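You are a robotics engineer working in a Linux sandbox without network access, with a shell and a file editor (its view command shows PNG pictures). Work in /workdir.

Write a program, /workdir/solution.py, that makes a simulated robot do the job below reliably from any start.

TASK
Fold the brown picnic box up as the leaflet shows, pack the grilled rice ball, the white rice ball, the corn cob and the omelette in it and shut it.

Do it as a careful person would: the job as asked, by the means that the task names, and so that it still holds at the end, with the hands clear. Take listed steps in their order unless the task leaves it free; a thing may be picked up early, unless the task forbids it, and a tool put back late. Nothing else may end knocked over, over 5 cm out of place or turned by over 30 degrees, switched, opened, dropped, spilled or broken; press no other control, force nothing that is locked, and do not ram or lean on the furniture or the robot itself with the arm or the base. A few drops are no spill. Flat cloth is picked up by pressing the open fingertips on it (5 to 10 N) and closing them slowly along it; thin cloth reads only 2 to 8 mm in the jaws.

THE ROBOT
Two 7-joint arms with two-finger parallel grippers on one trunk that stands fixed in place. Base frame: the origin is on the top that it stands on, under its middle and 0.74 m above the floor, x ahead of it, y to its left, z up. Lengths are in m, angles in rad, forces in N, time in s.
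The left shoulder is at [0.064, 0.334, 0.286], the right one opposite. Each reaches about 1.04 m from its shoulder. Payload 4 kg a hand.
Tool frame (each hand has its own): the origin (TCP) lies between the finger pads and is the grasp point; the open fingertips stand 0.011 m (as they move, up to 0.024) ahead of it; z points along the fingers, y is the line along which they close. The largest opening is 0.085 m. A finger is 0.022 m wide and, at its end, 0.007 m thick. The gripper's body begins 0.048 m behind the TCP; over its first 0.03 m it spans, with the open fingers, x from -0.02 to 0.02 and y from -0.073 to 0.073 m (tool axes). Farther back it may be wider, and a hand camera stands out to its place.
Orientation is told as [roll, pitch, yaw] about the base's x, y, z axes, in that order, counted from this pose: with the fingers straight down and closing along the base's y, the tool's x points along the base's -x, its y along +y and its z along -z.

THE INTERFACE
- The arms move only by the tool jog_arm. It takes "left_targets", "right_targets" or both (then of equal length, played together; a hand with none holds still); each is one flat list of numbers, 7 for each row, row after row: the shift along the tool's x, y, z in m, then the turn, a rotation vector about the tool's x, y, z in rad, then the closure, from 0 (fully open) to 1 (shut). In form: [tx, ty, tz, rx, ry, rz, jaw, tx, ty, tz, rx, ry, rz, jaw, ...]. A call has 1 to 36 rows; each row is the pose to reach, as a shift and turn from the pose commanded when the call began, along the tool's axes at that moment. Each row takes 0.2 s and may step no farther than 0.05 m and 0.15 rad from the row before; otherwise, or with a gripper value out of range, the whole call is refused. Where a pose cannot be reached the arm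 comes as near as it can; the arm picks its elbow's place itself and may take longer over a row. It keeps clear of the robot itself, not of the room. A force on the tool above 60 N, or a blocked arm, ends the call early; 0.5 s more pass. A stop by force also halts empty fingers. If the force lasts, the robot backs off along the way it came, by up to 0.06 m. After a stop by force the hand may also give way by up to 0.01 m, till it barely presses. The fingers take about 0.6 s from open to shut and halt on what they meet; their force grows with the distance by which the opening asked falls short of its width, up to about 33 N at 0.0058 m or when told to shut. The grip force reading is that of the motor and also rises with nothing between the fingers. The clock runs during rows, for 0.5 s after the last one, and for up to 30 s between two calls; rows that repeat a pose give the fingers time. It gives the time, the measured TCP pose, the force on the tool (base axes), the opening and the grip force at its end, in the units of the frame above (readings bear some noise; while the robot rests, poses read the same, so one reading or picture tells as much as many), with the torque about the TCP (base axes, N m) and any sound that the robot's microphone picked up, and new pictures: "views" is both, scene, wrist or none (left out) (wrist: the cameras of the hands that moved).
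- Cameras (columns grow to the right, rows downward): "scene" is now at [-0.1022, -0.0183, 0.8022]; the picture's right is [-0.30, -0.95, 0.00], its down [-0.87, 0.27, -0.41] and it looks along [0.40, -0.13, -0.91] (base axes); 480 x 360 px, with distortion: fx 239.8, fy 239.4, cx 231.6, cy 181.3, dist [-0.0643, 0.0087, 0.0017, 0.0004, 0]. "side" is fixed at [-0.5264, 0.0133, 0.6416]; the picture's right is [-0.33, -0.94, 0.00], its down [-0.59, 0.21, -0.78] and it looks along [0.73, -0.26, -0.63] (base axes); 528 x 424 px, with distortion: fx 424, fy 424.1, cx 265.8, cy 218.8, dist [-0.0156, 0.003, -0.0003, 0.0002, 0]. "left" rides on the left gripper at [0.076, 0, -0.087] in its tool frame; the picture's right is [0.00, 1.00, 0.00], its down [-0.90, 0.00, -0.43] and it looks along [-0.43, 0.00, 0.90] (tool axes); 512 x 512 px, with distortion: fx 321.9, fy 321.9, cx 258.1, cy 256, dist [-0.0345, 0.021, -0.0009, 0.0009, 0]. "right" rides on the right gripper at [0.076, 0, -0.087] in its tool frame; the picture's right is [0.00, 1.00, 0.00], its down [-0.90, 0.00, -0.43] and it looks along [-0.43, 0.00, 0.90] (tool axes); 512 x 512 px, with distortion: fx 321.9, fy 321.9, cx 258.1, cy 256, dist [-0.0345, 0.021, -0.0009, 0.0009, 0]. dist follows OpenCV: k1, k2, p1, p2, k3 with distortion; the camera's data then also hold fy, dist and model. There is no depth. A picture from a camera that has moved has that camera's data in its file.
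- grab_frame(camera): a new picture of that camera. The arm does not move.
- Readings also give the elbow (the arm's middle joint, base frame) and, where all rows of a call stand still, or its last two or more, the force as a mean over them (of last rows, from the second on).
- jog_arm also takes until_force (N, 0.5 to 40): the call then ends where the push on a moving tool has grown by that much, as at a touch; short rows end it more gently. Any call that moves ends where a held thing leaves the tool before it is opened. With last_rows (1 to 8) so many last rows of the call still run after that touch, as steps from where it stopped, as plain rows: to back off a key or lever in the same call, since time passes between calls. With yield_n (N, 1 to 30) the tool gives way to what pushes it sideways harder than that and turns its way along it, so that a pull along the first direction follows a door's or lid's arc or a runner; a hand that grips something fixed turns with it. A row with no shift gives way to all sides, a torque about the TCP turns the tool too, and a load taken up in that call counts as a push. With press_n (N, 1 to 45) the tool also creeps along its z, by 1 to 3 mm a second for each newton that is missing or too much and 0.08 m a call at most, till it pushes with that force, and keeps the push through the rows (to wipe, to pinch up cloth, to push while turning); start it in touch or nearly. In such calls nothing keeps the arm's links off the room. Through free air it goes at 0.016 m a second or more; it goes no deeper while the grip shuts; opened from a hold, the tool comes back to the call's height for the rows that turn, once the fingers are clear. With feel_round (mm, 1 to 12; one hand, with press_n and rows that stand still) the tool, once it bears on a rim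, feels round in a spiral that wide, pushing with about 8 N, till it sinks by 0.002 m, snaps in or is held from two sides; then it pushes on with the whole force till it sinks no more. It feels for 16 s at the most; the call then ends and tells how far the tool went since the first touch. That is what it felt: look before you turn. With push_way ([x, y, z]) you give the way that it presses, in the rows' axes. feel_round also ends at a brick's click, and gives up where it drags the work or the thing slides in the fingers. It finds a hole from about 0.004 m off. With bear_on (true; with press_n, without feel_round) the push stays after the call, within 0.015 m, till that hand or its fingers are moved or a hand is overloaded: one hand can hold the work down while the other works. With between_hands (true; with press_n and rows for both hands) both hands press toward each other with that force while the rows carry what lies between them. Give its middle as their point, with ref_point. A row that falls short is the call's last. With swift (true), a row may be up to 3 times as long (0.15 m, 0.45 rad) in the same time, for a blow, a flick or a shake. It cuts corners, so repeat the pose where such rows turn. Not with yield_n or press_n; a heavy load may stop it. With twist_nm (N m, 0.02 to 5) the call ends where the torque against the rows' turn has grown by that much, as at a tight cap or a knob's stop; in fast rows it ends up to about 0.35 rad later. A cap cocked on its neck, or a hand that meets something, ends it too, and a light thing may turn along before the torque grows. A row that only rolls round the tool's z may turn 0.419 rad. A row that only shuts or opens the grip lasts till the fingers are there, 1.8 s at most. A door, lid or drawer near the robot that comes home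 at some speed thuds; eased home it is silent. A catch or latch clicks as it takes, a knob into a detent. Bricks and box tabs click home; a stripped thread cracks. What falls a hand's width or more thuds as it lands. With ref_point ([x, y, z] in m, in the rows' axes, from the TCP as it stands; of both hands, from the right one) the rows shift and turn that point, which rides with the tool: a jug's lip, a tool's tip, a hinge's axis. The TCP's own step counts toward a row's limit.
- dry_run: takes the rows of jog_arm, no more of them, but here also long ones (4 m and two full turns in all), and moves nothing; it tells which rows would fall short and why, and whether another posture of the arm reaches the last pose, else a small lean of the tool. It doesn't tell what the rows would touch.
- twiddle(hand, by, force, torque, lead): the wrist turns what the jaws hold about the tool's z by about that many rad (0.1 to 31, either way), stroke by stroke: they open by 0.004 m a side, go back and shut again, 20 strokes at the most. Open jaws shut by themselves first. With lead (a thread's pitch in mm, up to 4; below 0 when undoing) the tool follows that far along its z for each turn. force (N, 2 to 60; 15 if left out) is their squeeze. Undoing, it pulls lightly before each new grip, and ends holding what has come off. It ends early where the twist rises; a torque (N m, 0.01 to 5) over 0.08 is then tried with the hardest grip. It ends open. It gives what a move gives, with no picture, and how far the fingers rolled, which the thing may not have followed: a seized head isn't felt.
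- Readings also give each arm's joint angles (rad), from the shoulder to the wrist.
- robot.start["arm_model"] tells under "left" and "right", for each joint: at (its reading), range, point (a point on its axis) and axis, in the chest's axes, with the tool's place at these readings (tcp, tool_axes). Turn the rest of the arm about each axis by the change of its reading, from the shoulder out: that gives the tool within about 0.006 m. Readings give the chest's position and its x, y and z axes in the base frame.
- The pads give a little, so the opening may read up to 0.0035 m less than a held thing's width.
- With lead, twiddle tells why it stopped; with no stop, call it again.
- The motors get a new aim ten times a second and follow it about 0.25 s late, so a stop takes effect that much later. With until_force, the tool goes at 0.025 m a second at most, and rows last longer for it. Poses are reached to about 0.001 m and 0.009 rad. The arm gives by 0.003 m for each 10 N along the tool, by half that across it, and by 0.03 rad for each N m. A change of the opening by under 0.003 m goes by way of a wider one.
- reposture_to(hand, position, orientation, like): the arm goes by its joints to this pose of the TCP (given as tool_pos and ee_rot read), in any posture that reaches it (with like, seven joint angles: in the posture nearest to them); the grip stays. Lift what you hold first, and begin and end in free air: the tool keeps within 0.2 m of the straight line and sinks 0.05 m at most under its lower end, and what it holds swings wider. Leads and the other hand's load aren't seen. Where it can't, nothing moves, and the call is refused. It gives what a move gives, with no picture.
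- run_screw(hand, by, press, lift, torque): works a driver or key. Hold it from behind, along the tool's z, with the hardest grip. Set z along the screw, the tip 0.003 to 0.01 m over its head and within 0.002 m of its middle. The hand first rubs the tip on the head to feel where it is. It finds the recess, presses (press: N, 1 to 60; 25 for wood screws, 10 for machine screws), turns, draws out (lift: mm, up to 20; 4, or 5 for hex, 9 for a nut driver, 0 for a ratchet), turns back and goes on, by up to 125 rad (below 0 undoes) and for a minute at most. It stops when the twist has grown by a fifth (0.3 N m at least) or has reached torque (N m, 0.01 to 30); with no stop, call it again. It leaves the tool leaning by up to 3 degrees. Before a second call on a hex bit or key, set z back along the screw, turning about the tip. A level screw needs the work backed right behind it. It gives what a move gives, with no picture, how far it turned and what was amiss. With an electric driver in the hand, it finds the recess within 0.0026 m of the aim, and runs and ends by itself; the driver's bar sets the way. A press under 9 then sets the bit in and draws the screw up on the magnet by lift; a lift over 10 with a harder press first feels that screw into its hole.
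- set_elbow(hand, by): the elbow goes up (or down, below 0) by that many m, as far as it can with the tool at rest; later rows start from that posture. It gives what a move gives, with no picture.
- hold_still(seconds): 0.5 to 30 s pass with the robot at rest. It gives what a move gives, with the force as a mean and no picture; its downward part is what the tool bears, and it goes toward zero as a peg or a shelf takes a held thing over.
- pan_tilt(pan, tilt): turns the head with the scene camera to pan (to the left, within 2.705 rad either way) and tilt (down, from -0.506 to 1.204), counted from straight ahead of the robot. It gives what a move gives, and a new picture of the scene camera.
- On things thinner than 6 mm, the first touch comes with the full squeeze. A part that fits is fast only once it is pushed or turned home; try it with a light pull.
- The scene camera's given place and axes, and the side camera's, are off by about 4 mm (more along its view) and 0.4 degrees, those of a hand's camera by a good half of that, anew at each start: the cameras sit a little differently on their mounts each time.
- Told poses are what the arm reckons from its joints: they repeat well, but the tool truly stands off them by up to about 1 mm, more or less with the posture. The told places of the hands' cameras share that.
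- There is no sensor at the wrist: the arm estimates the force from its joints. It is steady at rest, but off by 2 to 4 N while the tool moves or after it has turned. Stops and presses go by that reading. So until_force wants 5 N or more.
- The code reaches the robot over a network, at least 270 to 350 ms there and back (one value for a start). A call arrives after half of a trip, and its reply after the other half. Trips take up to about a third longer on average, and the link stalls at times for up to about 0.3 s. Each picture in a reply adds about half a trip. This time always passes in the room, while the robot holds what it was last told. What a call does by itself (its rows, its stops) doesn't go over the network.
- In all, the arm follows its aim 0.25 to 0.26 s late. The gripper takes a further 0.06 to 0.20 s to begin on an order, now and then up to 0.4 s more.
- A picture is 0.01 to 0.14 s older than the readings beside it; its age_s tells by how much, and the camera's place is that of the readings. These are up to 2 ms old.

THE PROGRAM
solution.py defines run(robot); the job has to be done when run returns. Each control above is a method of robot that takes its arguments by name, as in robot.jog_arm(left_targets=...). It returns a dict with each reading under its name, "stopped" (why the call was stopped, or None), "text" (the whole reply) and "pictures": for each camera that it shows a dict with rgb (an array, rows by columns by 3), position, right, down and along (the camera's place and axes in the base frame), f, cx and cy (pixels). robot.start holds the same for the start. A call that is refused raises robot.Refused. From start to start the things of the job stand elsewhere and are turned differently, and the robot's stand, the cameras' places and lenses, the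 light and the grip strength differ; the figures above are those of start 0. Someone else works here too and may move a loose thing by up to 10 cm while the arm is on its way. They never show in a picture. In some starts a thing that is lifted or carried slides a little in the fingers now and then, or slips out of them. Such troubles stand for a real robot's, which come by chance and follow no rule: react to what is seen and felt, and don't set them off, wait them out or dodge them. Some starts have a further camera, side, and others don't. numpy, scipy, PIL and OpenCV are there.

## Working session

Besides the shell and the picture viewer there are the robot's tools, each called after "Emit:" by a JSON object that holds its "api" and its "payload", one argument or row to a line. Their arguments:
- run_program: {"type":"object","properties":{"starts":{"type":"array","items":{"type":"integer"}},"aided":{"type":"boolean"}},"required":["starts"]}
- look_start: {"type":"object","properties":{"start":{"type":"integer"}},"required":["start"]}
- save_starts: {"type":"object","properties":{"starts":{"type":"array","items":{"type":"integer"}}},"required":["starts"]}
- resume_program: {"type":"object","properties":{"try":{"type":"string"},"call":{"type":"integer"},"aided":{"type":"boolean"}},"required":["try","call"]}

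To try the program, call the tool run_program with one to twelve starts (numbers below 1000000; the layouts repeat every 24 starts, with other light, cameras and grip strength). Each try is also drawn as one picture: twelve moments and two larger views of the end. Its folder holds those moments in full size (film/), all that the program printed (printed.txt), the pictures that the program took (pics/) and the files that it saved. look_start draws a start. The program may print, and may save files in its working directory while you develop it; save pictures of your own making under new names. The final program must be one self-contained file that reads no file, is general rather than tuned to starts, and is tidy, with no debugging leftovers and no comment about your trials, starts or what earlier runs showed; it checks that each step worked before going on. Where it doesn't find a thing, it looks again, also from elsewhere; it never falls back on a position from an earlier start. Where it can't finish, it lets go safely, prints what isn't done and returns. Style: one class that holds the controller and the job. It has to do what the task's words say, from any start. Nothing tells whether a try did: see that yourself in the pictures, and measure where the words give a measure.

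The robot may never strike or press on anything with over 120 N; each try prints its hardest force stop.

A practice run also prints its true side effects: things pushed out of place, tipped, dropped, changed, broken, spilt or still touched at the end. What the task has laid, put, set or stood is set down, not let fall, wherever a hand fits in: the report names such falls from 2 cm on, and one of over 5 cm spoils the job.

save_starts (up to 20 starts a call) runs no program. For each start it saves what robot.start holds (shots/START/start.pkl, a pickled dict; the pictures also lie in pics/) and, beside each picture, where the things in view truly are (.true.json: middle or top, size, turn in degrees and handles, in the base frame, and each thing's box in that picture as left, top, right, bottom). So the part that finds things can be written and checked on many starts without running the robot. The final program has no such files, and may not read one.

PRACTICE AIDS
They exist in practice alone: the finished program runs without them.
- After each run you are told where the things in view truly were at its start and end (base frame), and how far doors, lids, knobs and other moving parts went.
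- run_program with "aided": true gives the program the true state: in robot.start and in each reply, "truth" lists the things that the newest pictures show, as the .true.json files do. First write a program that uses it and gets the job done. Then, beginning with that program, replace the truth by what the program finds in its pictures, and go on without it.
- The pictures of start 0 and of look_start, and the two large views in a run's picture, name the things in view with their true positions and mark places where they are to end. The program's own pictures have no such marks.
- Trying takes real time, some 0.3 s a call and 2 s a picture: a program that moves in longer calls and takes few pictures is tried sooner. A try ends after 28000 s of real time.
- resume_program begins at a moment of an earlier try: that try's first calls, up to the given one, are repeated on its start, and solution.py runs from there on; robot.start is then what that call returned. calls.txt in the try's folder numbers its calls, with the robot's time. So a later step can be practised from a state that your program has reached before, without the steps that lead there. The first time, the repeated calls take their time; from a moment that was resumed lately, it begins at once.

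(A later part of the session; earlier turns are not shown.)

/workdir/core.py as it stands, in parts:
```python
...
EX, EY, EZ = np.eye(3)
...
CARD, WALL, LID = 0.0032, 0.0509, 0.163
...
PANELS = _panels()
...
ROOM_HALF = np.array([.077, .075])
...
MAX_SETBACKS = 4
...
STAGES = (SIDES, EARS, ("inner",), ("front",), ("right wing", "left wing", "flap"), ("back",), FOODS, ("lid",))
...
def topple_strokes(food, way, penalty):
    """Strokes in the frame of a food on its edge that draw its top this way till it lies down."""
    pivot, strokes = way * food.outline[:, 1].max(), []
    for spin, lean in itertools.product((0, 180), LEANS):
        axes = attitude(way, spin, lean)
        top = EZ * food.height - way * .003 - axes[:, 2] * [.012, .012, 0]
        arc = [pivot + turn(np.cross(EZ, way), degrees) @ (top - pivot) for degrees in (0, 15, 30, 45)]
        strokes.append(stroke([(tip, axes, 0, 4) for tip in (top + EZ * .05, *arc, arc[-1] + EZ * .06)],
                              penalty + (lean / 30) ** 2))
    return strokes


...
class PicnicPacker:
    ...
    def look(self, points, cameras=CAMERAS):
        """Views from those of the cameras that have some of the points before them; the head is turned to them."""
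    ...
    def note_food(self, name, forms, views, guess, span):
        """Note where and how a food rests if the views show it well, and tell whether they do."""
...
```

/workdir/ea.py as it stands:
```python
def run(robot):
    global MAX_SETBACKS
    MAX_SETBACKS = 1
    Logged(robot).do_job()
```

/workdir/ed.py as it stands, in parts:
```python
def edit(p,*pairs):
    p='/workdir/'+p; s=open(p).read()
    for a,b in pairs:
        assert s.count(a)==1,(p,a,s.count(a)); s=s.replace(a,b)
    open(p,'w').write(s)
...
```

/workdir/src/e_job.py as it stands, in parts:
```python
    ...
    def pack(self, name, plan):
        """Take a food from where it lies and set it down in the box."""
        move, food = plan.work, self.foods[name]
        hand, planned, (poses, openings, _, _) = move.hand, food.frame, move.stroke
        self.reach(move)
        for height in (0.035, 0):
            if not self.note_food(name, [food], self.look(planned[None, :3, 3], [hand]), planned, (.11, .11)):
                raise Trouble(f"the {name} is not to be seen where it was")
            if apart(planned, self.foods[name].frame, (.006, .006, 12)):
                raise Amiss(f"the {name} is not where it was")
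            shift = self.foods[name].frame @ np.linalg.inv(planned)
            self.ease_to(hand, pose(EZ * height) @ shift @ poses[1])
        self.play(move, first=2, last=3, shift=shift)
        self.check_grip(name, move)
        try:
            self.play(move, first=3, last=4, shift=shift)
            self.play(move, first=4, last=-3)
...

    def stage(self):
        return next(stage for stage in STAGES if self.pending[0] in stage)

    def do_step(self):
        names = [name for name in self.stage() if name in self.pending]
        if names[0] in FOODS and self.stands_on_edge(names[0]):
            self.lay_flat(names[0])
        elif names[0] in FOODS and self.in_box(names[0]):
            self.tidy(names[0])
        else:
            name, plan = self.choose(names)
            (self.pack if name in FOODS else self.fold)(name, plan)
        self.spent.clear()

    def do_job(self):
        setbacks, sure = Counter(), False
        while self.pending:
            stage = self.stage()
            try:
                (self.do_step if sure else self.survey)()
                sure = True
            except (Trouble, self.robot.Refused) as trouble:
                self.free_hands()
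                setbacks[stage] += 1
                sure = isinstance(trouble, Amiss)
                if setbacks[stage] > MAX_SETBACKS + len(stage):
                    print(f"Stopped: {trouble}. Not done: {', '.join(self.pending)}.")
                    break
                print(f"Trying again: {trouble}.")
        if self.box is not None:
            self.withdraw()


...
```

```bash
cd /workdir; cat src/b_sight.py
```

```text
def _slab(name):
    """The eight planes (normal, offset) that bound a flat panel, and which of them are cut edges."""
    outline = np.resize(PANELS[name].outline, (7, 3))
    normals = np.concatenate([[EZ, -EZ], unit(np.cross(np.diff(outline, axis=0), EZ))])
    points = np.concatenate([outline[0] + np.outer([.5, -.5], EZ * CARD), outline[:-1]])
    cut = np.arange(8) > 1
    for other, panel in PANELS.items():
        if name in (other, panel.parent) and "tab" not in other:
            cut &= (np.abs(normals @ panel.out) < .999) | (np.abs((points - panel.hinge) @ panel.out) > 1e-4)
    return np.column_stack([normals, -(normals * points).sum(1)]), cut


SLAB_PLANES, SLAB_CUTS = map(np.array, zip(*map(_slab, PANELS)))


def first_hits(eye, targets, frames):
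    """How far each ray from the eye to a target runs till it meets a panel, and whether it meets a cut edge."""
    planes = np.float32(SLAB_PLANES @ np.linalg.inv(frames))
    slopes = np.float32(unit(targets - eye)) @ planes.reshape(-1, 4)[:, :3].T + 1e-9
    slopes = slopes.reshape(len(targets), *SLAB_CUTS.shape)
    runs = -(planes @ np.float32([*eye, 1])) / slopes
    entries = np.where(slopes < 0, runs, -FAR)
    run = entries.max(2)
    run[(run > np.where(slopes > 0, runs, FAR).min(2)) | (run < 0)] = FAR
    slab = run.argmin(1)
    return run.min(1), SLAB_CUTS[slab, entries[np.arange(len(run)), slab].argmax(1)] & (run.min(1) < FAR)


def make_view(name, picture, spheres):
    """A view from a picture; the spheres cover the parts of the robot."""
    lens = np.array([[picture["f"], 0, picture["cx"]], [0, picture.get("fy", picture["f"]), picture["cy"]], [0, 0, 1]])
    rgb = cv2.undistort(np.float32(picture["rgb"]), lens, np.array(picture.get("dist", np.zeros(5)), float))
    red, green, blue = np.log(cv2.GaussianBlur(rgb, (0, 0), 0.8) + 8).transpose(2, 0, 1)
    frame = camera_frame(picture)
    rows, columns = np.indices(red.shape)[:, 2::4, 2::4]
    rays = unit(np.stack([columns, rows, np.ones_like(rows)], -1) @ np.linalg.inv(lens).T)
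    local = placed(np.linalg.inv(frame), spheres[:, :3])
    tangents = (local ** 2).sum(1) - (spheres[:, 3] * 1.1) ** 2
    hidden = (rays @ local[tangents > 0].T > np.sqrt(tangents[tangents > 0])).any(-1)
    clear = cv2.resize(np.float32(~hidden), red.shape[::-1], interpolation=cv2.INTER_NEAREST)
    return View(name, frame, lens, np.dstack([(red + green + blue) / 3, red - blue, green - (red + blue) / 2, clear]))


def pixels(view, points):
    local = (points - view.frame[:3, 3]) @ (view.frame[:3, :3] @ view.lens.T)
    return local[..., :2] / np.maximum(local[..., 2:], 1e-6)


def sampled(image, places):
    """The image's values at these pixel places; zero outside it."""
    flat = np.float32(np.clip(places, -9, 9999)).reshape(-1, 2)
    grid = np.resize(flat, (len(flat) // 1000 + 1, 1000, 2))
    values = cv2.remap(image, grid, None, cv2.INTER_LINEAR).reshape((-1,) + image.shape[2:])
    return values[:len(flat)].reshape(places.shape[:-1] + image.shape[2:])


def nudged(view, error):
    """The view with its camera shifted and turned (degrees) in its own axes."""
    return view._replace(frame=view.frame @ pose(error[:3], turn(error[3:], 1)))


def masked(view, shapes):
    """The view with these convex shapes, each given by its corners, left out."""
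    mask = np.zeros(view.shades.shape[:2], np.uint8)
    for corners in shapes:
        ahead = corners[(corners - view.frame[:3, 3]) @ view.frame[:3, 2] > 0.02]
        if len(ahead) > 2:
            cv2.fillConvexPoly(mask, cv2.convexHull(np.int32(pixels(view, ahead).round())), 1)
    return view._replace(shades=np.dstack([view.shades[..., :3], view.shades[..., 3] * (1 - mask)]))


def outline_pattern(outline, cue, reaches, count, depths=0.0):
    """Pairs that straddle an anticlockwise outline by each of the reaches."""
    ring = np.insert(outline, 3, depths, axis=1)[np.arange(-1, len(outline))]
    run = np.concatenate([[0], np.cumsum(np.linalg.norm(np.diff(ring[:, :2], axis=0), axis=1))])
    behind, ahead = (np.stack([np.interp((np.arange(count) + share) / count, run / run[-1], values)
                               for values in ring.T], 1) for share in (0.4, 0.6))
    middles, out = (behind + ahead) / 2, unit(np.cross((ahead - behind)[:, :3], EZ)) * np.resize(reaches, (count, 1))
    return Pattern(middles[:, None, :3] + np.stack([-out, out], 1), np.tile(cue, (count, 1)), middles[:, 3])


def joined_patterns(*patterns):
    return Pattern(*map(np.concatenate, zip(*patterns)))


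def sharpened(pattern):
    """A pattern that only a strong edge in just the right place bears out."""
    middles = pattern.pairs.mean(1, keepdims=True)
    return Pattern(middles + unit(pattern.pairs - middles) * .002, pattern.cues * .3, pattern.depths)


def rounded(corners, radius, z=0.0):
    """The outline that keeps this far from a convex polygon."""
    ways = np.array([turn(EZ, degrees)[:, 0] for degrees in range(5, 360, 10)])
    corners = np.insert(np.array(corners, float), 2, z, axis=1)
    return corners[(ways @ corners.T).argmax(1)] + ways * radius


def lying(top, cue, turns, *marks):
    """A food that lies flat, from the outline of its top."""
    rim = outline_pattern(top - EZ * .003, cue, FOOD_REACHES, 72, top[0, 2] - .006)
    return Food(np.eye(4), top[:, :2], top[0, 2], joined_patterns(rim, *marks), turns)


def on_edge(top, cue):
    """A food that stands on its edge, from the outline that its top has when it lies flat."""
    upper, lower = np.split(top - [0, top[:, 1].min(), 0], 2)
    depths = np.maximum(upper[:, 1] - np.interp(upper[:, 0], lower[:, 0], lower[:, 1]) - .004, 0)
    rim = np.concatenate([(upper[:, [0, 2, 1]] * [1, side / 2, 1])[::side] for side in (1, -1)])
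    return Food(np.eye(4), rim[:, :2], rim[:, 2].max(),
                outline_pattern(rim - EZ * .002, cue, FOOD_REACHES, 72, [*depths, *depths[::-1]]), 90)


def _forms():
    """The ways in which each food can rest; the first is as it is served."""
    ball = rounded([turn(EZ, degrees)[:2, 0] * .0173 for degrees in (90, 210, 330)], .012, .026)
    cob = rounded([[0, 0]], .0235, .027)
    roll, turned_roll = (rounded(SQUARE * half, .005, .022) for half in ((.021, .012), (.012, .021)))
    grilled, white, corn, egg = (-.3, 7, -22), (.7, -4.5, -28), (0, 1, 4), (0, .5, 5)
    seaweed = outline_pattern(rounded(SQUARE * [.013, .012] - [0, .0085], 0, .026), (-1.5, 0, 0), (.003, .007), 24)
    core = outline_pattern(rounded([[0, 0]], .016, .027), (0, -1, -6), (.004,), 24)
    evenness = outline_pattern(roll, (0, 0, 6), (.015,), 36)
    return dict(zip(FOODS, ([lying(ball, grilled, 60), on_edge(ball, grilled)],
                            [lying(ball, white, 180, seaweed), lying(ball, white, 60), on_edge(ball, white)],
                            [lying(cob, corn, 0, core), on_edge(cob, corn)],
                            [lying(roll, egg, 90, evenness), on_edge(roll, egg), on_edge(turned_roll, egg)])))


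def _patterns():
    drawings = [(x, y) for x in (-.15, -.051, .049, .152) for y in (.141, .227)] + [(-.098, .054), (.103, .048)]
    sheet = joined_patterns(
        outline_pattern(rounded(SQUARE * [.21, .1485] + [0, .153], 0), (2.5, -2, -15), (.004, .012, .004, .03), 80),
        *(outline_pattern(rounded([middle], .025), (-2, 2, 0), (.023, .014), 12) for middle in drawings))
    return {"table": outline_pattern(rounded(SQUARE * TABLE_HALF, 0), (0, -1, 22), (.005, .02, .05), 150),
            "leaflet": sheet._replace(pairs=sheet.pairs @ turn(EX, LEAFLET_SLOPE).T),
            "board": outline_pattern(rounded(SQUARE * BOARD[:2], 0, BOARD[2]), (0, 4, 0), (.003, .008, .02), 90, BOARD[2])}


FORMS, PATTERNS = _forms(), _patterns()


def contrasts(view, pattern, frames):
    """How well the view bears out each pair of the pattern in each frame (-1 to 1), and whether it shows that pair."""
    axes, origins = np.float32(frames[:, :3, :3]), np.float32(frames[:, None, :3, 3] - view.frame[:3, 3])
    points = (np.float32(pattern.pairs).reshape(-1, 3) @ np.swapaxes(axes, 1, 2) + origins).reshape(len(frames), -1, 2, 3)
    if pattern.depths.any():
        near = np.einsum("npk,npk->np", points[:, :, 0] - points[:, :, 1], points[:, :, 0]) > 0
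        points[..., 2] -= (near * pattern.depths)[..., None]
    local = points.reshape(-1, 3) @ np.float32(view.frame[:3, :3] @ view.lens.T)
    shades = sampled(view.shades, local[:, :2] / np.maximum(local[:, 2:], 1e-6)).reshape(len(frames), -1, 2, 4)
    shown = shades[:, :, 0, 3] * shades[:, :, 1, 3] > .99
    return np.tanh(np.einsum("npk,pk->np", shades[:, :, 0, :3] - shades[:, :, 1, :3], np.float32(pattern.cues))) * shown, shown


def search(views, pattern, guess, span, step):
    """Find a pattern within the span (x, y, yaw) of a guessed frame, on a lattice of this step and then more finely."""
    def judged(places):
        frames = np.tile(np.eye(4), (len(places), 1, 1))
        frames[:, :3, :3], frames[:, :2, 3] = turn(places[:, 2:] * EZ, 1), places[:, :2]
        agreed, shown = np.sum([contrasts(view, pattern, guess @ frames) for view in views], 0)
        return np.stack([(agreed / np.maximum(shown, 1)).mean(1), (shown > 0).mean(1)], 1)

    counts = np.int32(np.round(np.divide(span, step)))
    places = (np.indices(2 * counts + 1).reshape(3, -1).T - counts) * step
    around = (np.indices((3, 3, 3)).reshape(3, -1).T - 1) * step * np.sign(span)
    for level, keep in enumerate((40, 20, 10, 5, 3, 1), 1):
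        scores = np.concatenate([judged(part) for part in np.array_split(places, len(places) // 500 + 1)])
        best = np.argsort(-scores[:, 0])[:keep]
        place, (score, share) = places[best[0]], scores[best[0]]
        places = np.unique((places[best, None] + around / 2 ** level).reshape(-1, 3), axis=0)
    return Find(guess @ flat_pose(*place), score / max(share, 1e-9), share)


def _rims():
    """Points along both rims of all edges of the flat blank: their panels, places and directions."""
    rims = [(number, a + (b - a) * (k + .5) / count + EZ * side * CARD / 2, unit(b - a))
            for number, panel in enumerate(PANELS.values()) for a, b in zip(panel.outline, np.roll(panel.outline, -1, 0))
            for count in [round(np.linalg.norm(b - a) / 0.012)] for k in range(count) for side in (1, -1)]
    return [np.array(values) for values in zip(*rims)]


RIM_PANEL, RIM_POINT, RIM_WAY = _rims()


def box_frames(box, angles):
    return box @ np.array(list(panel_frames(angles).values()))


def rim_points(frames, eye=EZ):
    """The rim points with the panels in these frames, and the direction across the edge at each as the eye sees it."""
    points = np.einsum("nij,nj->ni", frames[RIM_PANEL, :3, :3], RIM_POINT) + frames[RIM_PANEL, :3, 3]
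    return points, unit(np.cross(np.einsum("nij,nj->ni", frames[RIM_PANEL, :3, :3], RIM_WAY), points - eye))


def box_pattern(eye, angles):
    """Pairs that straddle the outline which the box shows to an eye at this place of the box frame."""
    frames = box_frames(np.eye(4), angles)
    points, across = (values[::2] for values in rim_points(frames, eye))
    across = across * np.resize([.005, .012, .025], (len(points), 1))
    sign = np.subtract(*(first_hits(eye, points + side * across, frames)[0] // FAR for side in (1, -1)))
    pairs = (points[:, None] + (across * sign[:, None])[:, None] * [[-1], [1]])[sign != 0]
    return Pattern(pairs, np.tile((0, 4, 12), (len(pairs), 1)), np.zeros(len(pairs)))


def card_edges(view, frames, names=PANELS):
    """The rim points of these panels that should show as edges, with how much like that the picture is across each."""
    eye = view.frame[:3, 3]
    points, across = rim_points(frames, eye)
    which = np.flatnonzero(np.isin(list(PANELS), list(names))[RIM_PANEL] & (sampled(view.shades, pixels(view, points))[:, 3] > .99))
    points, across = points[which], across[which]
    (run_a, cut_a), (run_b, cut_b) = (first_hits(eye, points + side * across, frames) for side in (-.0005, .0005))
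    distance = np.linalg.norm(points - eye, axis=1)
    grain = distance / view.lens[0, 0]
    to_light, to_warm = (cut_a * 1.0 - cut_b) * (grain < CARD / 2), (run_b < FAR) * 1.0 - (run_a < FAR)
    shows = (np.abs(np.minimum(run_a, run_b) - distance) < .003) & ((np.abs(run_a - run_b) > .008) | (to_light != 0))
    places = pixels(view, points[shows, None] + across[shows, None] * OFFSETS[:, None])
    shades = sampled(view.shades, places)
    step = np.linalg.norm(places[:, 1] - places[:, 0], axis=1)[:, None]
    lighter, warmer = (np.gradient(shades[..., k], axis=1) / step for k in (0, 1))
    to_light, to_warm = to_light[shows, None], to_warm[shows, None]
    slope = (np.maximum(to_warm * warmer, 0) + np.where(to_light, np.maximum(to_light * lighter, 0), np.abs(lighter))
             * np.where(to_warm, 0.3, 0.8)) * (ndimage.minimum_filter1d(shades[..., 3], 3) > .999)
    likeness = slope ** 2 / (ndimage.maximum_filter1d(slope, 13) ** 2 + 0.035 ** 2)
    return Edges(which[shows], places[:, len(OFFSETS) // 2], (places[:, 1] - places[:, 0]) / step ** 2 * (OFFSETS[1] - OFFSETS[0]),
                 grain[shows], likeness)


def matched(edges, reach=EDGE_REACH):
    """How well each edge is found where it should be, from 0 to 1."""
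    return (edges.likeness * np.exp(-(OFFSETS / (reach + edges.grain[:, None] / 2)) ** 2)).max(1, initial=0)


def evidence(edges, reach=EDGE_REACH):
    """The log odds that the edges are there, against their being matched by chance."""
    chance = np.clip(edges.likeness.mean(1) * (1 + (reach + edges.grain / 2) / (edges.grain + .0002) / 2), .15, .7)
    return np.log(0.35 + 0.65 * matched(edges, reach) / chance).sum()


def crease_chains(name):
    """The chains of creases that a fold bends; the first is the one that it is about."""
    if name in FRONT:
        return [(("front",), ("ridge", "inner"))]
    if name in ("back", "lid"):
        return [(("back",), ("lid",)), (("flap",),)]
    return [((other,),) for other, panel in PANELS.items() if name in (other, panel.parent)]


def slopes_of(angles, chain):
    """The direction of each link of a chain: the sum of the crease angles up to it."""
    return np.cumsum([sum(angles.get(name, 0) for name in link) for link in chain])


def stands_right(name, angles):
    slopes = slopes_of(angles, crease_chains(name)[0])
    return all(low < slope < high for slope, (low, high) in zip(slopes, RESTS[name.split()[-1]]))


def likely_angles(views, box, angles, chain):
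    """The three unlike states in which a chain of panels fits the views best; the creases of a link bend alike."""
    steps = np.degrees([0.01 / np.ptp(PANELS[link[-1]].outline @ PANELS[link[-1]].out) for link in chain])
    names = [name for name in PANELS if name in sum(chain, ()) or (PANELS[name].parent,) == chain[-1] == ("lid",)]

    def state(slopes):
        return {**angles, **{name: bend / len(link) for link, bend in zip(chain, np.diff(slopes, prepend=0)) for name in link}}

    def score(slopes, reach):
        frames = box_frames(box, state(slopes))
        return sum(evidence(card_edges(view, frames, names), reach) for view in views)

    bends = [np.arange(-55 if link[0] in EARS else 0, 50 + 70 * len(link), step) for link, step in zip(chain, steps)]
    trials, peaks = sorted(np.cumsum(list(itertools.product(*bends)), 1), key=lambda slopes: -score(slopes, .005)), []
    while trials and len(peaks) < 5 * len(chain):
        best = trials[0]
        trials = [slopes for slopes in trials if np.abs((slopes - best) / steps).max() > 1.1]
        for share, reach in ((1 / 3, .003), (1 / 3, .002), (1 / 8, EDGE_REACH)):
            for step in np.diag(steps) * share:
                best = max((best, best - step, best + step), key=lambda slopes: score(slopes, reach))
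        peaks.append(best)
    return [state(slopes) for slopes in sorted(peaks, key=lambda slopes: -score(slopes, EDGE_REACH))[:3]]


def fit_box(views, box, angles, errors, trust, slack):
    """Fit the place of the box, its crease angles and the errors of the cameras to the edges in the views.

    Trust is the information matrix of the camera errors that are given; the fit holds the new one.
    """
    names = list(angles)
    first = 3 + len(names)
    prior = np.concatenate([place_of(box), list(angles.values()), errors.ravel(), np.zeros(6 * len(views))])
    belief = linalg.block_diag(np.diag(np.array([*slack] + [4] * len(names)) ** -2.0), trust,
                               np.diag(np.tile(POSE_DOUBT, len(views)) ** -2.0))

    def scene(state):
        own = state[first + errors.size:].reshape(-1, 6)
        shared = dict(zip(CAMERAS, state[first:].reshape(-1, 6)))
        return ([nudged(view, shared[view.name] + error) for view, error in zip(views, own)],
                flat_pose(*state[:3]), dict(zip(names, state[3:first])))

    def offsets(state):
        seen, *shape = scene(state)
        points = rim_points(box_frames(*shape))[0]
        return np.concatenate([((pixels(view, points[e.which]) - e.places) * e.gauge).sum(1) for view, e in zip(seen, edges)])

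    state, steps = prior, np.diag(np.diag(belief) ** -.5 / 100)
    for reaches in ((.006, .005, .004, .003), (.003, .002, .002, .0015), (.0015, .001, .001, .001), ()):
        seen, *shape = scene(state)
        edges = [card_edges(view, box_frames(*shape)) for view in seen]
        if not reaches:
            break
        likeness, grain = np.concatenate([e.likeness for e in edges]) ** 2, np.concatenate([e.grain for e in edges])
        origin, slopes = state, np.array([offsets(state + step) / step.sum() for step in steps]).T
        for reach in np.repeat(reaches, 2):
            widths = np.hypot(reach, grain)[:, None]
            odds = likeness * np.exp(-((OFFSETS - (slopes @ (state - origin))[:, None]) / widths) ** 2 / 2) + 1e-9
            weighted = slopes.T * odds.max(1) / (0.003 + 3 * grain) ** 2
            information = belief + weighted @ slopes
            state = origin + np.linalg.solve(information, weighted @ (odds @ OFFSETS / odds.sum(1)) + belief @ (prior - origin))
    spread, shared = np.linalg.inv(information), slice(first, first + errors.size)
    return Fit(*shape, state[shared].reshape(errors.shape), np.linalg.inv(spread[shared, shared]),
               np.sqrt(np.diag(spread)[:3]), np.concatenate([[0], *map(matched, edges)]).mean(), sum(map(evidence, edges)))
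```

```bash
cd /workdir; cut -c1-170 runs/066_start29/log.txt | grep -n -B3 -A8 LAYFLAT | tail -60; cat ta.py
```

```text
11-#40   r4 grb ok m0.86 sh1.00 z3 h50 err(-3,4,-3.9) tilt 90
12-#42   r5 grb ok m0.85 sh1.00 z3 h50 err(-3,4,-3.3) tilt 90
13-#42   table(316.2,-161.2,45.5) leaflet(414.8,-133.7,-47.8) board(642.4,-433.9,-24.5) errs (0,2,-0.8) (1,-1,0.5)
14:#42 LAYFLAT
15-#52   r6 grb ok m0.96 sh1.00 z3 h26 err(0,8,59.6) tilt 180
16-#55   r7 grb ok m0.96 sh1.00 z3 h26 err(1,9,-59.8) tilt 180
17-#55 SHIFT 6 to (362.9,-385.0,167.6) t179
18-#61   r8 FIRM sr m0.74 s53 d1.2 moved(-0,-0,0.0) err(0,1,-0.1) 
19-#66   r9 FIRM sr m0.75 s83 d1.2 moved(-0,-0,0.0) err(1,1,0.3) 
20-#66 GRB 0.2 r(17,16)z(0.2,0.1)x(-0.8,-0.5)  at(363.3,-384.8,167.6) t222
21-#69   r10 grb NO m0.97 sh0.65 z3 h26 err(1,9,-54.5) tilt 180
22-#69 TROUBLE the grilled rice ball is not to be seen where it was
--
63-#196   r30 wrb ok m0.72 sh1.00 z0 h50 err(5,3,175.4) tilt 90
64-#198   r31 wrb ok m0.74 sh1.00 z0 h50 err(5,3,176.1) tilt 90
65-#198   table(318.8,-161.2,45.3) leaflet(416.3,-133.4,-47.6) board(643.3,-433.9,-24.7) errs (1,3,-0.6) (2,-0,0.3)
66:#198 LAYFLAT
67-#209   r32 wrb ok m0.68 sh1.00 z0 h50 err(3,-1,162.4) tilt 90
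68-#211   r33 wrb ok m0.67 sh1.00 z0 h50 err(4,-1,164.9) tilt 90
69-#211 TROUBLE the white rice ball still stands on its edge
70:#214 LAYFLAT
71-#224   r34 wrb ok m0.82 sh1.00 z0 h50 err(4,4,178.7) tilt 90
72-#226   r35 wrb ok m0.75 sh1.00 z0 h50 err(4,4,179.3) tilt 90
73-#226 TROUBLE the white rice ball still stands on its edge
74:#229 LAYFLAT
75-#239   r36 wrb ok m0.90 sh1.00 z0 h26 err(1,8,-179.1) tilt 164
76-#241   r37 wrb ok m0.90 sh1.00 z0 h26 err(1,9,-179.7) tilt 164
77-#241 WRB 0.2 r(-146,-29)z(0.0,0.0)x(0.9,0.5)  at(438.0,-383.7,171.3) t875
78-#244   r38 wrb ok m0.94 sh1.00 z0 h26 err(-4,11,179.7) tilt 164
79-#246   r39 wrb ok m0.93 sh1.00 z0 h26 err(-6,8,179.1) tilt 164
80-#246 TROUBLE the white rice ball is not where it was
81-#253 END real 891
from pv import *
class Tr(Off):
    def __init__(s,run):
        super().__init__(run); s.T={t['n']:t for t in pickle.load(open(f'runs/{run}/trace.pkl','rb'))}; s.S=pickle.load(open(f'runs/{run}/states.pkl','rb'))
    def at(s,n):
        d=s.d; k=max(k for k in s.S if k<=n); d.__dict__.update(copy.deepcopy(s.S[k])); d.foods,d.packed=({a:Food(*f,None,0) for a,f in x.items()} for x in (d.foods,d.packed))
        m=max(m for m in s.T if m<=n and 'left_joint angles' in s.T[m].get('out',{})); d.reading=s.T[m]['out']
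        if s.T[n]['box'] is not None: d.box=s.T[n]['box']
        d.opening={h:min(d.reading[h+'_gripper_width'],.085) for h in HANDS}; d.aim={h:d.tool(h) for h in HANDS}; return d
    def gaps(s,n,h):
        d=s.at(n); sp=d.present_spheres(h); B=d.surroundings(); names=['table','bracket','head','pole','wall','counter','things','shelf']; G=[]
        for i,b in enumerate(B):
            g=block_gap(sp[:,None],[b]); G.append((g.min(),names[i] if i<len(names) else f'b{i}',g.argmin()))
        for nm,b in zip(PANELS,panel_blocks(d.box,d.angles)):
            g=block_gap(sp[:,None],[b]); G.append((g.min(),nm,g.argmin()))
        for nm,o in (('other',d.present_spheres(OTHER[h])),('ocol',d.column(OTHER[h]))):
            g=sphere_gap(sp[:,None],o); G.append((g.min(),nm+str(sphere_gap(o[:,None],sp).argmin()),g.argmin()))
        g=sphere_gap(sp[:-11,None],d.column(h)); G.append((g.min(),'owncol',g.argmin()))
        return ' '.join(f"{nm}:{g*1000:.0f}@{k}" for g,nm,k in sorted(G)[:3])
    def show(s,a,b,h):
        for n in range(a,b+1):
            t=s.T[n]; o=t.get('out',{})
            if h+'_tool_pos' not in o:
                if 'out' not in t: print(n,t['k'],'REFUSED',t['a'].get('hand'),np.round(t['a'].get('like',0),2))
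                continue
            print(n,t['k'][:4],t['a'].get('hand',''.join(k[0] for k in t['a'] if 'targets' in k))[:1],t['who'][1][:9],np.round(o[h+'_tool_pos'],3),'F',np.round(o[h+'_ft_force']),'w%.0f'%(o[h+'_gripper_width']*1e3),s.gaps(n,h),(o.get('stopped') or '')[:20], ('dq%.2f'%np.abs(np.array(t['a']['like'])-o[t['a']['hand']+'_joint angles']).max()) if 'like' in t['a'] else '')
if __name__=='__main__':
    import sys; X=Tr(sys.argv[1])
    for r in sys.argv[3:]: X.show(*map(int,r.split('-')),sys.argv[2])
```

```bash
cd /workdir; export OMP_NUM_THREADS=1 OPENBLAS_NUM_THREADS=1; python3 ta.py 066_start29 left 197-223 | cut -c1-220; python3 ta.py 066_start29 right 197-223 | cut -c1-220
```

```text
197 repo r <genexpr> [0.33  0.143 0.537] F [-0.  1.  1.] w85 things:93@13 counter:117@17 head:223@24  dq0.00
199 jog_ r set_openi [0.33  0.143 0.536] F [-0.  1.  0.] w85 things:93@13 counter:117@17 head:223@24  
200 repo r <genexpr> [0.33  0.143 0.536] F [-1.  1.  1.] w85 things:93@13 counter:117@17 head:223@24  dq0.02
201 jog_ r ease_to [0.33  0.143 0.536] F [-1.  1.  1.] w85 things:93@13 counter:117@17 head:223@24  
202 jog_ r touch_dow [0.33  0.143 0.536] F [-1.  1.  1.] w85 things:93@13 counter:117@17 head:223@24  
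203 jog_ r press_dow [0.33  0.143 0.536] F [-1.  1.  1.] w85 things:93@13 counter:117@17 head:223@24  
204 jog_ r press_dow [0.33  0.143 0.537] F [-1.  1.  1.] w85 things:93@13 counter:117@17 head:223@24  
205 jog_ r play [0.33  0.143 0.536] F [-1.  1.  1.] w85 things:93@13 counter:117@17 head:223@24  
206 repo r <genexpr> [0.33  0.143 0.536] F [0. 2. 2.] w85 things:93@13 counter:117@17 head:223@24  dq0.01
207 repo r <genexpr> [0.33  0.143 0.536] F [0. 2. 1.] w85 things:93@13 counter:117@17 head:223@24  dq0.06
208 jog_ r set_openi [0.33  0.143 0.536] F [0. 2. 1.] w85 things:93@13 counter:117@17 head:223@24  
210 repo r <genexpr> [0.33  0.143 0.537] F [1. 2. 1.] w85 things:93@13 counter:117@17 head:223@24  dq0.07
212 jog_ l free_hand [0.33  0.143 0.539] F [1. 2. 1.] w85 things:93@13 counter:117@17 head:223@24  
213 jog_ r free_hand [0.33  0.143 0.539] F [1. 2. 2.] w85 things:93@13 counter:117@17 head:223@24  
214 jog_ r lift [0.33  0.143 0.539] F [1. 2. 1.] w85 things:93@13 counter:117@17 head:223@24  
215 jog_ r set_openi [0.33  0.143 0.539] F [1. 2. 1.] w85 things:93@13 counter:117@17 head:223@24  
216 repo r <genexpr> [0.33  0.143 0.539] F [1. 1. 1.] w85 things:93@13 counter:117@17 head:223@24  dq0.07
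217 jog_ r ease_to [0.33  0.143 0.539] F [1. 1. 1.] w85 things:93@13 counter:117@17 head:223@24  
218 jog_ r touch_dow [0.33  0.143 0.539] F [0. 1. 1.] w85 things:93@13 counter:117@17 head:223@24  
219 jog_ r press_dow [0.33  0.143 0.539] F [1. 1. 2.] w85 things:93@13 counter:117@17 head:223@24  
220 jog_ r press_dow [0.33  0.143 0.539] F [1. 1. 2.] w85 things:93@13 counter:117@17 head:223@24  
221 jog_ r play [0.33  0.143 0.539] F [0. 1. 1.] w85 things:93@13 counter:117@17 head:223@24  
222 repo r <genexpr> [0.33  0.143 0.539] F [-0.  1.  0.] w85 things:93@13 counter:117@17 other27:208@0  dq0.07
223 jog_ r set_openi [0.33  0.143 0.539] F [-0.  1. -0.] w85 things:93@13 counter:117@17 other27:208@0  
197 repo r <genexpr> [ 0.545 -0.376  0.141] F [ 1. -0. -1.] w85 left side:79@1 ridge:84@1 inner:84@1  dq0.00
199 jog_ r set_openi [ 0.545 -0.377  0.141] F [ 0. -1. -1.] w0 left side:65@1 ridge:81@1 inner:82@1  
200 repo r <genexpr> [ 0.548 -0.365  0.124] F [-0. -0.  1.] w0 left side:48@1 ridge:63@1 inner:63@1  dq0.02
201 jog_ r ease_to [ 0.548 -0.365  0.078] F [-1.  0. -0.] w0 left side:7@1 inner:38@1 ridge:39@1  
202 jog_ r touch_dow [ 0.549 -0.365  0.073] F [-0. -0. -1.] w0 left side:5@1 inner:37@1 ridge:38@1  
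203 jog_ r press_dow [ 0.548 -0.366  0.072] F [0. 1. 4.] w0 left side:6@1 inner:37@1 ridge:38@1  
204 jog_ r press_dow [ 0.548 -0.366  0.072] F [0. 1. 6.] w0 left side:5@1 inner:37@1 ridge:38@1  
205 jog_ r play [ 0.586 -0.374  0.125] F [ 1.  1. -2.] w0 b9:62@13 b8:63@13 left side:68@1  
206 repo r <genexpr> [ 0.57  -0.394  0.193] F [ 1.  0. -1.] w0 left side:122@1 ridge:139@1 b12:139@0  dq0.01
207 repo r <genexpr> [ 0.543 -0.406  0.247] F [-0. -1.  0.] w0 left side:171@0 left wing:185@0 left back ear:186@0  dq0.06
208 jog_ r set_openi [ 0.543 -0.406  0.247] F [ 0. -0.  1.] w85 b9:159@1 b8:162@1 left wing:164@0  
210 repo r <genexpr> [ 0.534 -0.382  0.139] F [ 2.  1. -0.] w85 left side:67@0 left back ear:85@0 ridge:86@1  dq0.07
212 jog_ l free_hand [ 0.534 -0.382  0.139] F [ 2.  1. -1.] w85 left side:67@0 left back ear:86@0 ridge:86@1  
213 jog_ r free_hand [ 0.534 -0.382  0.142] F [ 2.  1. -2.] w85 left side:70@0 left back ear:88@0 ridge:88@1  
214 jog_ r lift [ 0.534 -0.381  0.192] F [ 1. -0. -2.] w85 left side:119@0 b8:120@1 b9:122@1  
215 jog_ r set_openi [ 0.534 -0.381  0.191] F [ 0. -0. -1.] w0 left side:114@0 ridge:128@1 inner:128@1  
216 repo r <genexpr> [ 0.549 -0.365  0.124] F [-2.  1. -1.] w0 left side:48@0 ridge:63@0 inner:63@0  dq0.07
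217 jog_ r ease_to [ 0.548 -0.364  0.077] F [ 0. -1.  2.] w0 left side:7@0 inner:36@0 ridge:37@0  
218 jog_ r touch_dow [ 0.548 -0.365  0.074] F [ 0. -1.  1.] w0 left side:4@0 inner:35@0 ridge:36@0  
219 jog_ r press_dow [ 0.548 -0.365  0.073] F [-0. -1.  6.] w0 left side:5@0 inner:36@0 ridge:38@0  
220 jog_ r press_dow [ 0.548 -0.365  0.072] F [-1. -0.  9.] w0 left side:4@0 inner:35@0 ridge:37@0  
221 jog_ r play [ 0.582 -0.383  0.124] F [-0. -1. -0.] w0 left side:65@0 b12:74@1 b13:84@1  
222 repo r <genexpr> [ 0.515 -0.304  0.24 ] F [ 1. -0.  1.] w0 b8:112@7 b9:122@7 ridge:163@0  dq0.07
223 jog_ r set_openi [ 0.515 -0.304  0.239] F [ 0. -1.  2.] w85 b8:97@5 b9:98@1 ridge:173@0  
```

```bash
cd /workdir; grep -n "ROOM_HALF\|MAX_SETBACKS\|self.stage()" src/*.py; sed -n 20,62p runs/066_start29/log.txt | cut -c1-150
```

```text
src/a_head.py:83:ROOM_HALF = np.array([.077, .075])
src/a_head.py:101:MAX_SETBACKS = 4
src/e_job.py:316:        return np.all(np.abs(rim[:, :2] - [0, .002]) < ROOM_HALF)
src/e_job.py:392:        names = [name for name in self.stage() if name in self.pending]
src/e_job.py:405:            stage = self.stage()
src/e_job.py:413:                if setbacks[stage] > MAX_SETBACKS + len(stage):
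#66 GRB 0.2 r(17,16)z(0.2,0.1)x(-0.8,-0.5)  at(363.3,-384.8,167.6) t222
#69   r10 grb NO m0.97 sh0.65 z3 h26 err(1,9,-54.5) tilt 180
#69 TROUBLE the grilled rice ball is not to be seen where it was
#73 SURVEY
#91   r11 loose lrssss m0.69 s321 d1.6 moved(-2,-0,-0.3) err(-1,1,0.0) 
#94   r12 grb NO m0.57 sh1.00 z12 h26 err(-140,-241,-40.9) tilt 180
#94   r12 wrb ok m0.87 sh1.00 z12 h26 err(-0,0,2.1) tilt 0
#94   r12 cc ok m0.80 sh1.00 z12 h27 err(1,1,0.0) tilt 0
#94   r12 omele ok m0.84 sh0.95 z12 h22 err(1,1,-0.1) tilt 0
#97   r13 grb NO m0.58 sh1.00 z12 h50 err(-227,-34,-56.9) tilt 180
#99   r14 grb NO m0.49 sh1.00 z12 h26 err(-229,-46,5.0) tilt 180
#101   r15 grb ok m0.96 sh1.00 z3 h26 err(0,6,-58.8) tilt 180
#103   r16 grb ok m0.97 sh1.00 z3 h26 err(0,6,-59.4) tilt 180
#103   table(317.5,-161.2,45.6) leaflet(415.4,-133.3,-47.8) board(644.4,-433.0,-24.7) errs (0,2,-0.8) (2,1,0.3)
#103 SHIFT 3 to (421.0,-371.0,179.4) t367
#109   r17 FIRM sr m0.77 s53 d1.2 moved(-0,-0,0.0) err(0,1,-0.2) 
#114   r18 FIRM sr m0.77 s99 d1.2 moved(-0,0,0.1) err(0,1,-0.1) 
#114 GRB 0.3 r(-4,-29)z(0.0,0.0)x(-0.4,0.9)  at(421.7,-371.0,179.5) t413
#117   r19 grb ok m0.88 sh1.00 z3 h26 err(0,6,-58.3) tilt 180
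#117 TROUBLE the grilled rice ball is not where it was
#121 SHIFT 2 to (435.7,-371.0,175.5) t431
#127   r20 FIRM sr m0.79 s33 d1.4 moved(-0,0,-0.0) err(0,-0,-0.1) 
#132   r21 FIRM sr m0.81 s69 d1.3 moved(-0,-0,0.0) err(0,1,-0.1) 
#132 GRB 1.0 r(-28,-59)z(-0.1,-0.2)x(0.3,0.9)  at(435.7,-371.1,175.5) t462
#135   r22 grb ok m0.82 sh1.00 z3 h26 err(1,4,58.9) tilt 180
#135 TROUBLE the grilled rice ball is not where it was
#139 SHIFT 2 to (435.7,-385.1,171.5) t484
#145   r23 FIRM sr m0.79 s63 d1.2 moved(-0,-0,0.0) err(0,1,0.0) 
#150   r24 FIRM sr m0.77 s90 d1.2 moved(-0,-0,0.0) err(0,1,0.2) 
#150 GRB 0.8 r(-44,-66)z(0.0,0.0)x(-1.0,-0.2)  at(436.5,-384.9,171.5) t510
#153   r25 grb ok m0.96 sh1.00 z3 h26 err(1,9,59.1) tilt 180 in(-45.7,-50.7,-113.4)
#153 TROUBLE the grilled rice ball is not where it was
#157 TIDY
#157 WRB 0.3 r(-225,-19)z(0.0,0.0)x(-0.8,-0.6)  at(436.5,-384.9,171.5) t523
#161   r26 wrb ok m0.89 sh1.00 z12 h26 err(-1,-1,1.4) tilt 0
#163   r27 wrb ok m0.89 sh1.00 z12 h26 err(-1,-1,0.8) tilt 0
#165   w48.8/45.9 g9
#170 TROUBLE TEST DROP at [-0.1   -0.026]
#174 SURVEY
#191   r28 loose lrssss m0.67 s291 d1.6 moved(-1,-1,-0.2) err(-1,-0,-0.0) 
#194   r29 grb ok m0.82 sh1.00 z3 h26 err(1,7,54.5) tilt 180 in(-45.3,-50.3,-117.8)
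#194   r29 cc ok m0.84 sh1.00 z12 h27 err(-0,1,-0.0) tilt 0
#194   r29 omele ok m0.86 sh1.00 z12 h22 err(0,1,0.6) tilt 0
```

```bash
cd /workdir; cat > /tmp/p.py <<'EOF'
from ed import *
edit('src/a_head.py', ("ROOM_HALF = np.array([.077, .075])\n", ""), ("MAX_SETBACKS = 4", "MAX_SETBACKS = 6"))
edit('src/b_strokes.py', ("top = EZ * food.height - way * .003 - axes", "top = EZ * food.height + way * .002 - axes"),
     ("for degrees in (0, 15, 30, 45)]", "for degrees in (0, 15, 32, 50)]"))
edit('src/e_job.py', ("        return np.all(np.abs(rim[:, :2] - [0, .002]) < ROOM_HALF)", "        return np.abs(rim[:, :2]).max() < PANELS[\"floor\"].outline.max() + CARD"),
 ("""            if not self.note_food(name, [food], self.look(planned[None, :3, 3], [hand]), planned, (.11, .11)):
""", """            if not self.note_food(name, [food], self.look(planned[None, :3, 3], [hand]), planned, (.11, .11)):
                self.lost[name] = planned
"""),
 ("""    def stage(self):
        return next(stage for stage in STAGES if self.pending[0] in stage)

    def do_step(self):
        names = [name for name in self.stage() if name in self.pending]
""", """    def do_step(self):
        names = [name for stage in STAGES if self.pending[0] in stage for name in stage if name in self.pending]
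"""),
 ("            stage = self.stage()\n", "            left = len(self.pending)\n"),
 ("                setbacks[stage] += 1\n", "                setbacks[left] += 1\n"),
 ("setbacks[stage] > MAX_SETBACKS + len(stage)", "setbacks[left] > MAX_SETBACKS"))
edit('ea.py', ("    global MAX_SETBACKS\n    MAX_SETBACKS = 1\n", "    global MAX_SETBACKS\n    MAX_SETBACKS = 4\n"))
EOF
PYTHONPATH=. python3 /tmp/p.py; ./mk ea.py; awk 'length>120' core.py | wc -l; python3 -c "import solution"; awk 'length>120 {print FILENAME": "FNR": "$0}' src/[a-e]_*.py
```

```text
24
src/b_sight.py: 137:             "board": outline_pattern(rounded(SQUARE * BOARD[:2], 0, BOARD[2]), (0, 4, 0), (.003, .008, .02), 90, BOARD[2])}
src/b_sight.py: 146:     points = (np.float32(pattern.pairs).reshape(-1, 3) @ np.swapaxes(axes, 1, 2) + origins).reshape(len(frames), -1, 2, 3)
src/b_sight.py: 153:     return np.tanh(np.einsum("npk,pk->np", shades[:, :, 0, :3] - shades[:, :, 1, :3], np.float32(pattern.cues))) * shown, shown
src/b_sight.py: 178:             for number, panel in enumerate(PANELS.values()) for a, b in zip(panel.outline, np.roll(panel.outline, -1, 0))
src/b_sight.py: 210:     which = np.flatnonzero(np.isin(list(PANELS), list(names))[RIM_PANEL] & (sampled(view.shades, pixels(view, points))[:, 3] > .99))
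src/b_sight.py: 225:     return Edges(which[shows], places[:, len(OFFSETS) // 2], (places[:, 1] - places[:, 0]) / step ** 2 * (OFFSETS[1] - OFFSETS[0]),
src/b_sight.py: 265:         return {**angles, **{name: bend / len(link) for link, bend in zip(chain, np.diff(slopes, prepend=0)) for name in link}}
src/b_sight.py: 303:         return np.concatenate([((pixels(view, points[e.which]) - e.places) * e.gauge).sum(1) for view, e in zip(seen, edges)])
src/b_sight.py: 318:             state = origin + np.linalg.solve(information, weighted @ (odds @ OFFSETS / odds.sum(1)) + belief @ (prior - origin))
src/b_sight.py: 321:                np.sqrt(np.diag(spread)[:3]), np.concatenate([[0], *map(matched, edges)]).mean(), sum(map(evidence, edges)))
src/b_strokes.py: 108:     """Strokes that take the rolled front wall between the fingers, pinch it shut and press its tabs into their slots."""
src/b_strokes.py: 176:     way = ([(0, 0, .06, .05), (0, 0, 0, .05), (0, 0, 0, 0)] + [(back, .003, 0, 0) for back in (12, 25, 38, 52, 66, 79, 92)]
src/b_strokes.py: 225:         states = [{**angles, "back": back, "lid": lid, "flap": 88} for back, lid in ((60, 0), (90, 0), (90, 45), (90, 90))]
src/b_strokes.py: 229:         states = [{**angles, "back": back, "lid": 0, "flap": flap} for back, flap in ((18, 90), (60, 50), (90, 20), (35, 60))]
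src/b_strokes.py: 248:         passing = [dict(zip(FRONT, state)) for state in ((30, 0, 0), (60, 0, 0), (100, 30, 30), (90, 70, 20), (48, 51, 40))]
src/c_ctrl.py: 8:         self.mounts = {hand: np.linalg.inv(self.tool(hand)) @ camera_frame(robot.start["pictures"][hand]) for hand in HANDS}
src/c_ctrl.py: 321:                 steps.append(({side: before[side] @ pose(leg[:3] * share, Rotation.from_rotvec(leg[3:] * share).as_matrix())
src/d_look.py: 14:         shapes = [placed(frame, panel.outline) for frame, panel in zip(box_frames(self.box, self.angles), PANELS.values())]
src/d_look.py: 79:         self.leaflet = search(self.corrected(views), PATTERNS["leaflet"], self.leaflet, (.02, .02, 4), (.005, .005, 1)).frame
src/d_look.py: 119:         """The best find of a form within the span (x, y) of a guessed frame: on the board, in the box or on the table."""
src/d_look.py: 177:             near, wide = (search(self.corrected(seen), PATTERNS[name], getattr(self, name), span, np.divide(span, steps))
src/e_job.py: 41:             for grip in itertools.compress(grips, self.within_reach(hand, food.frame @ [grip.poses[1] for grip in grips])):
src/e_job.py: 187:         """Pinch a wall of the box or press on its card with this force; returns the box's shift from its planned place."""
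src/e_job.py: 309:         if not (self.note_food(name, [food], self.look(goal[None, :3, 3], [hand]), goal, (.03, .03)) and self.in_box(name)):
```

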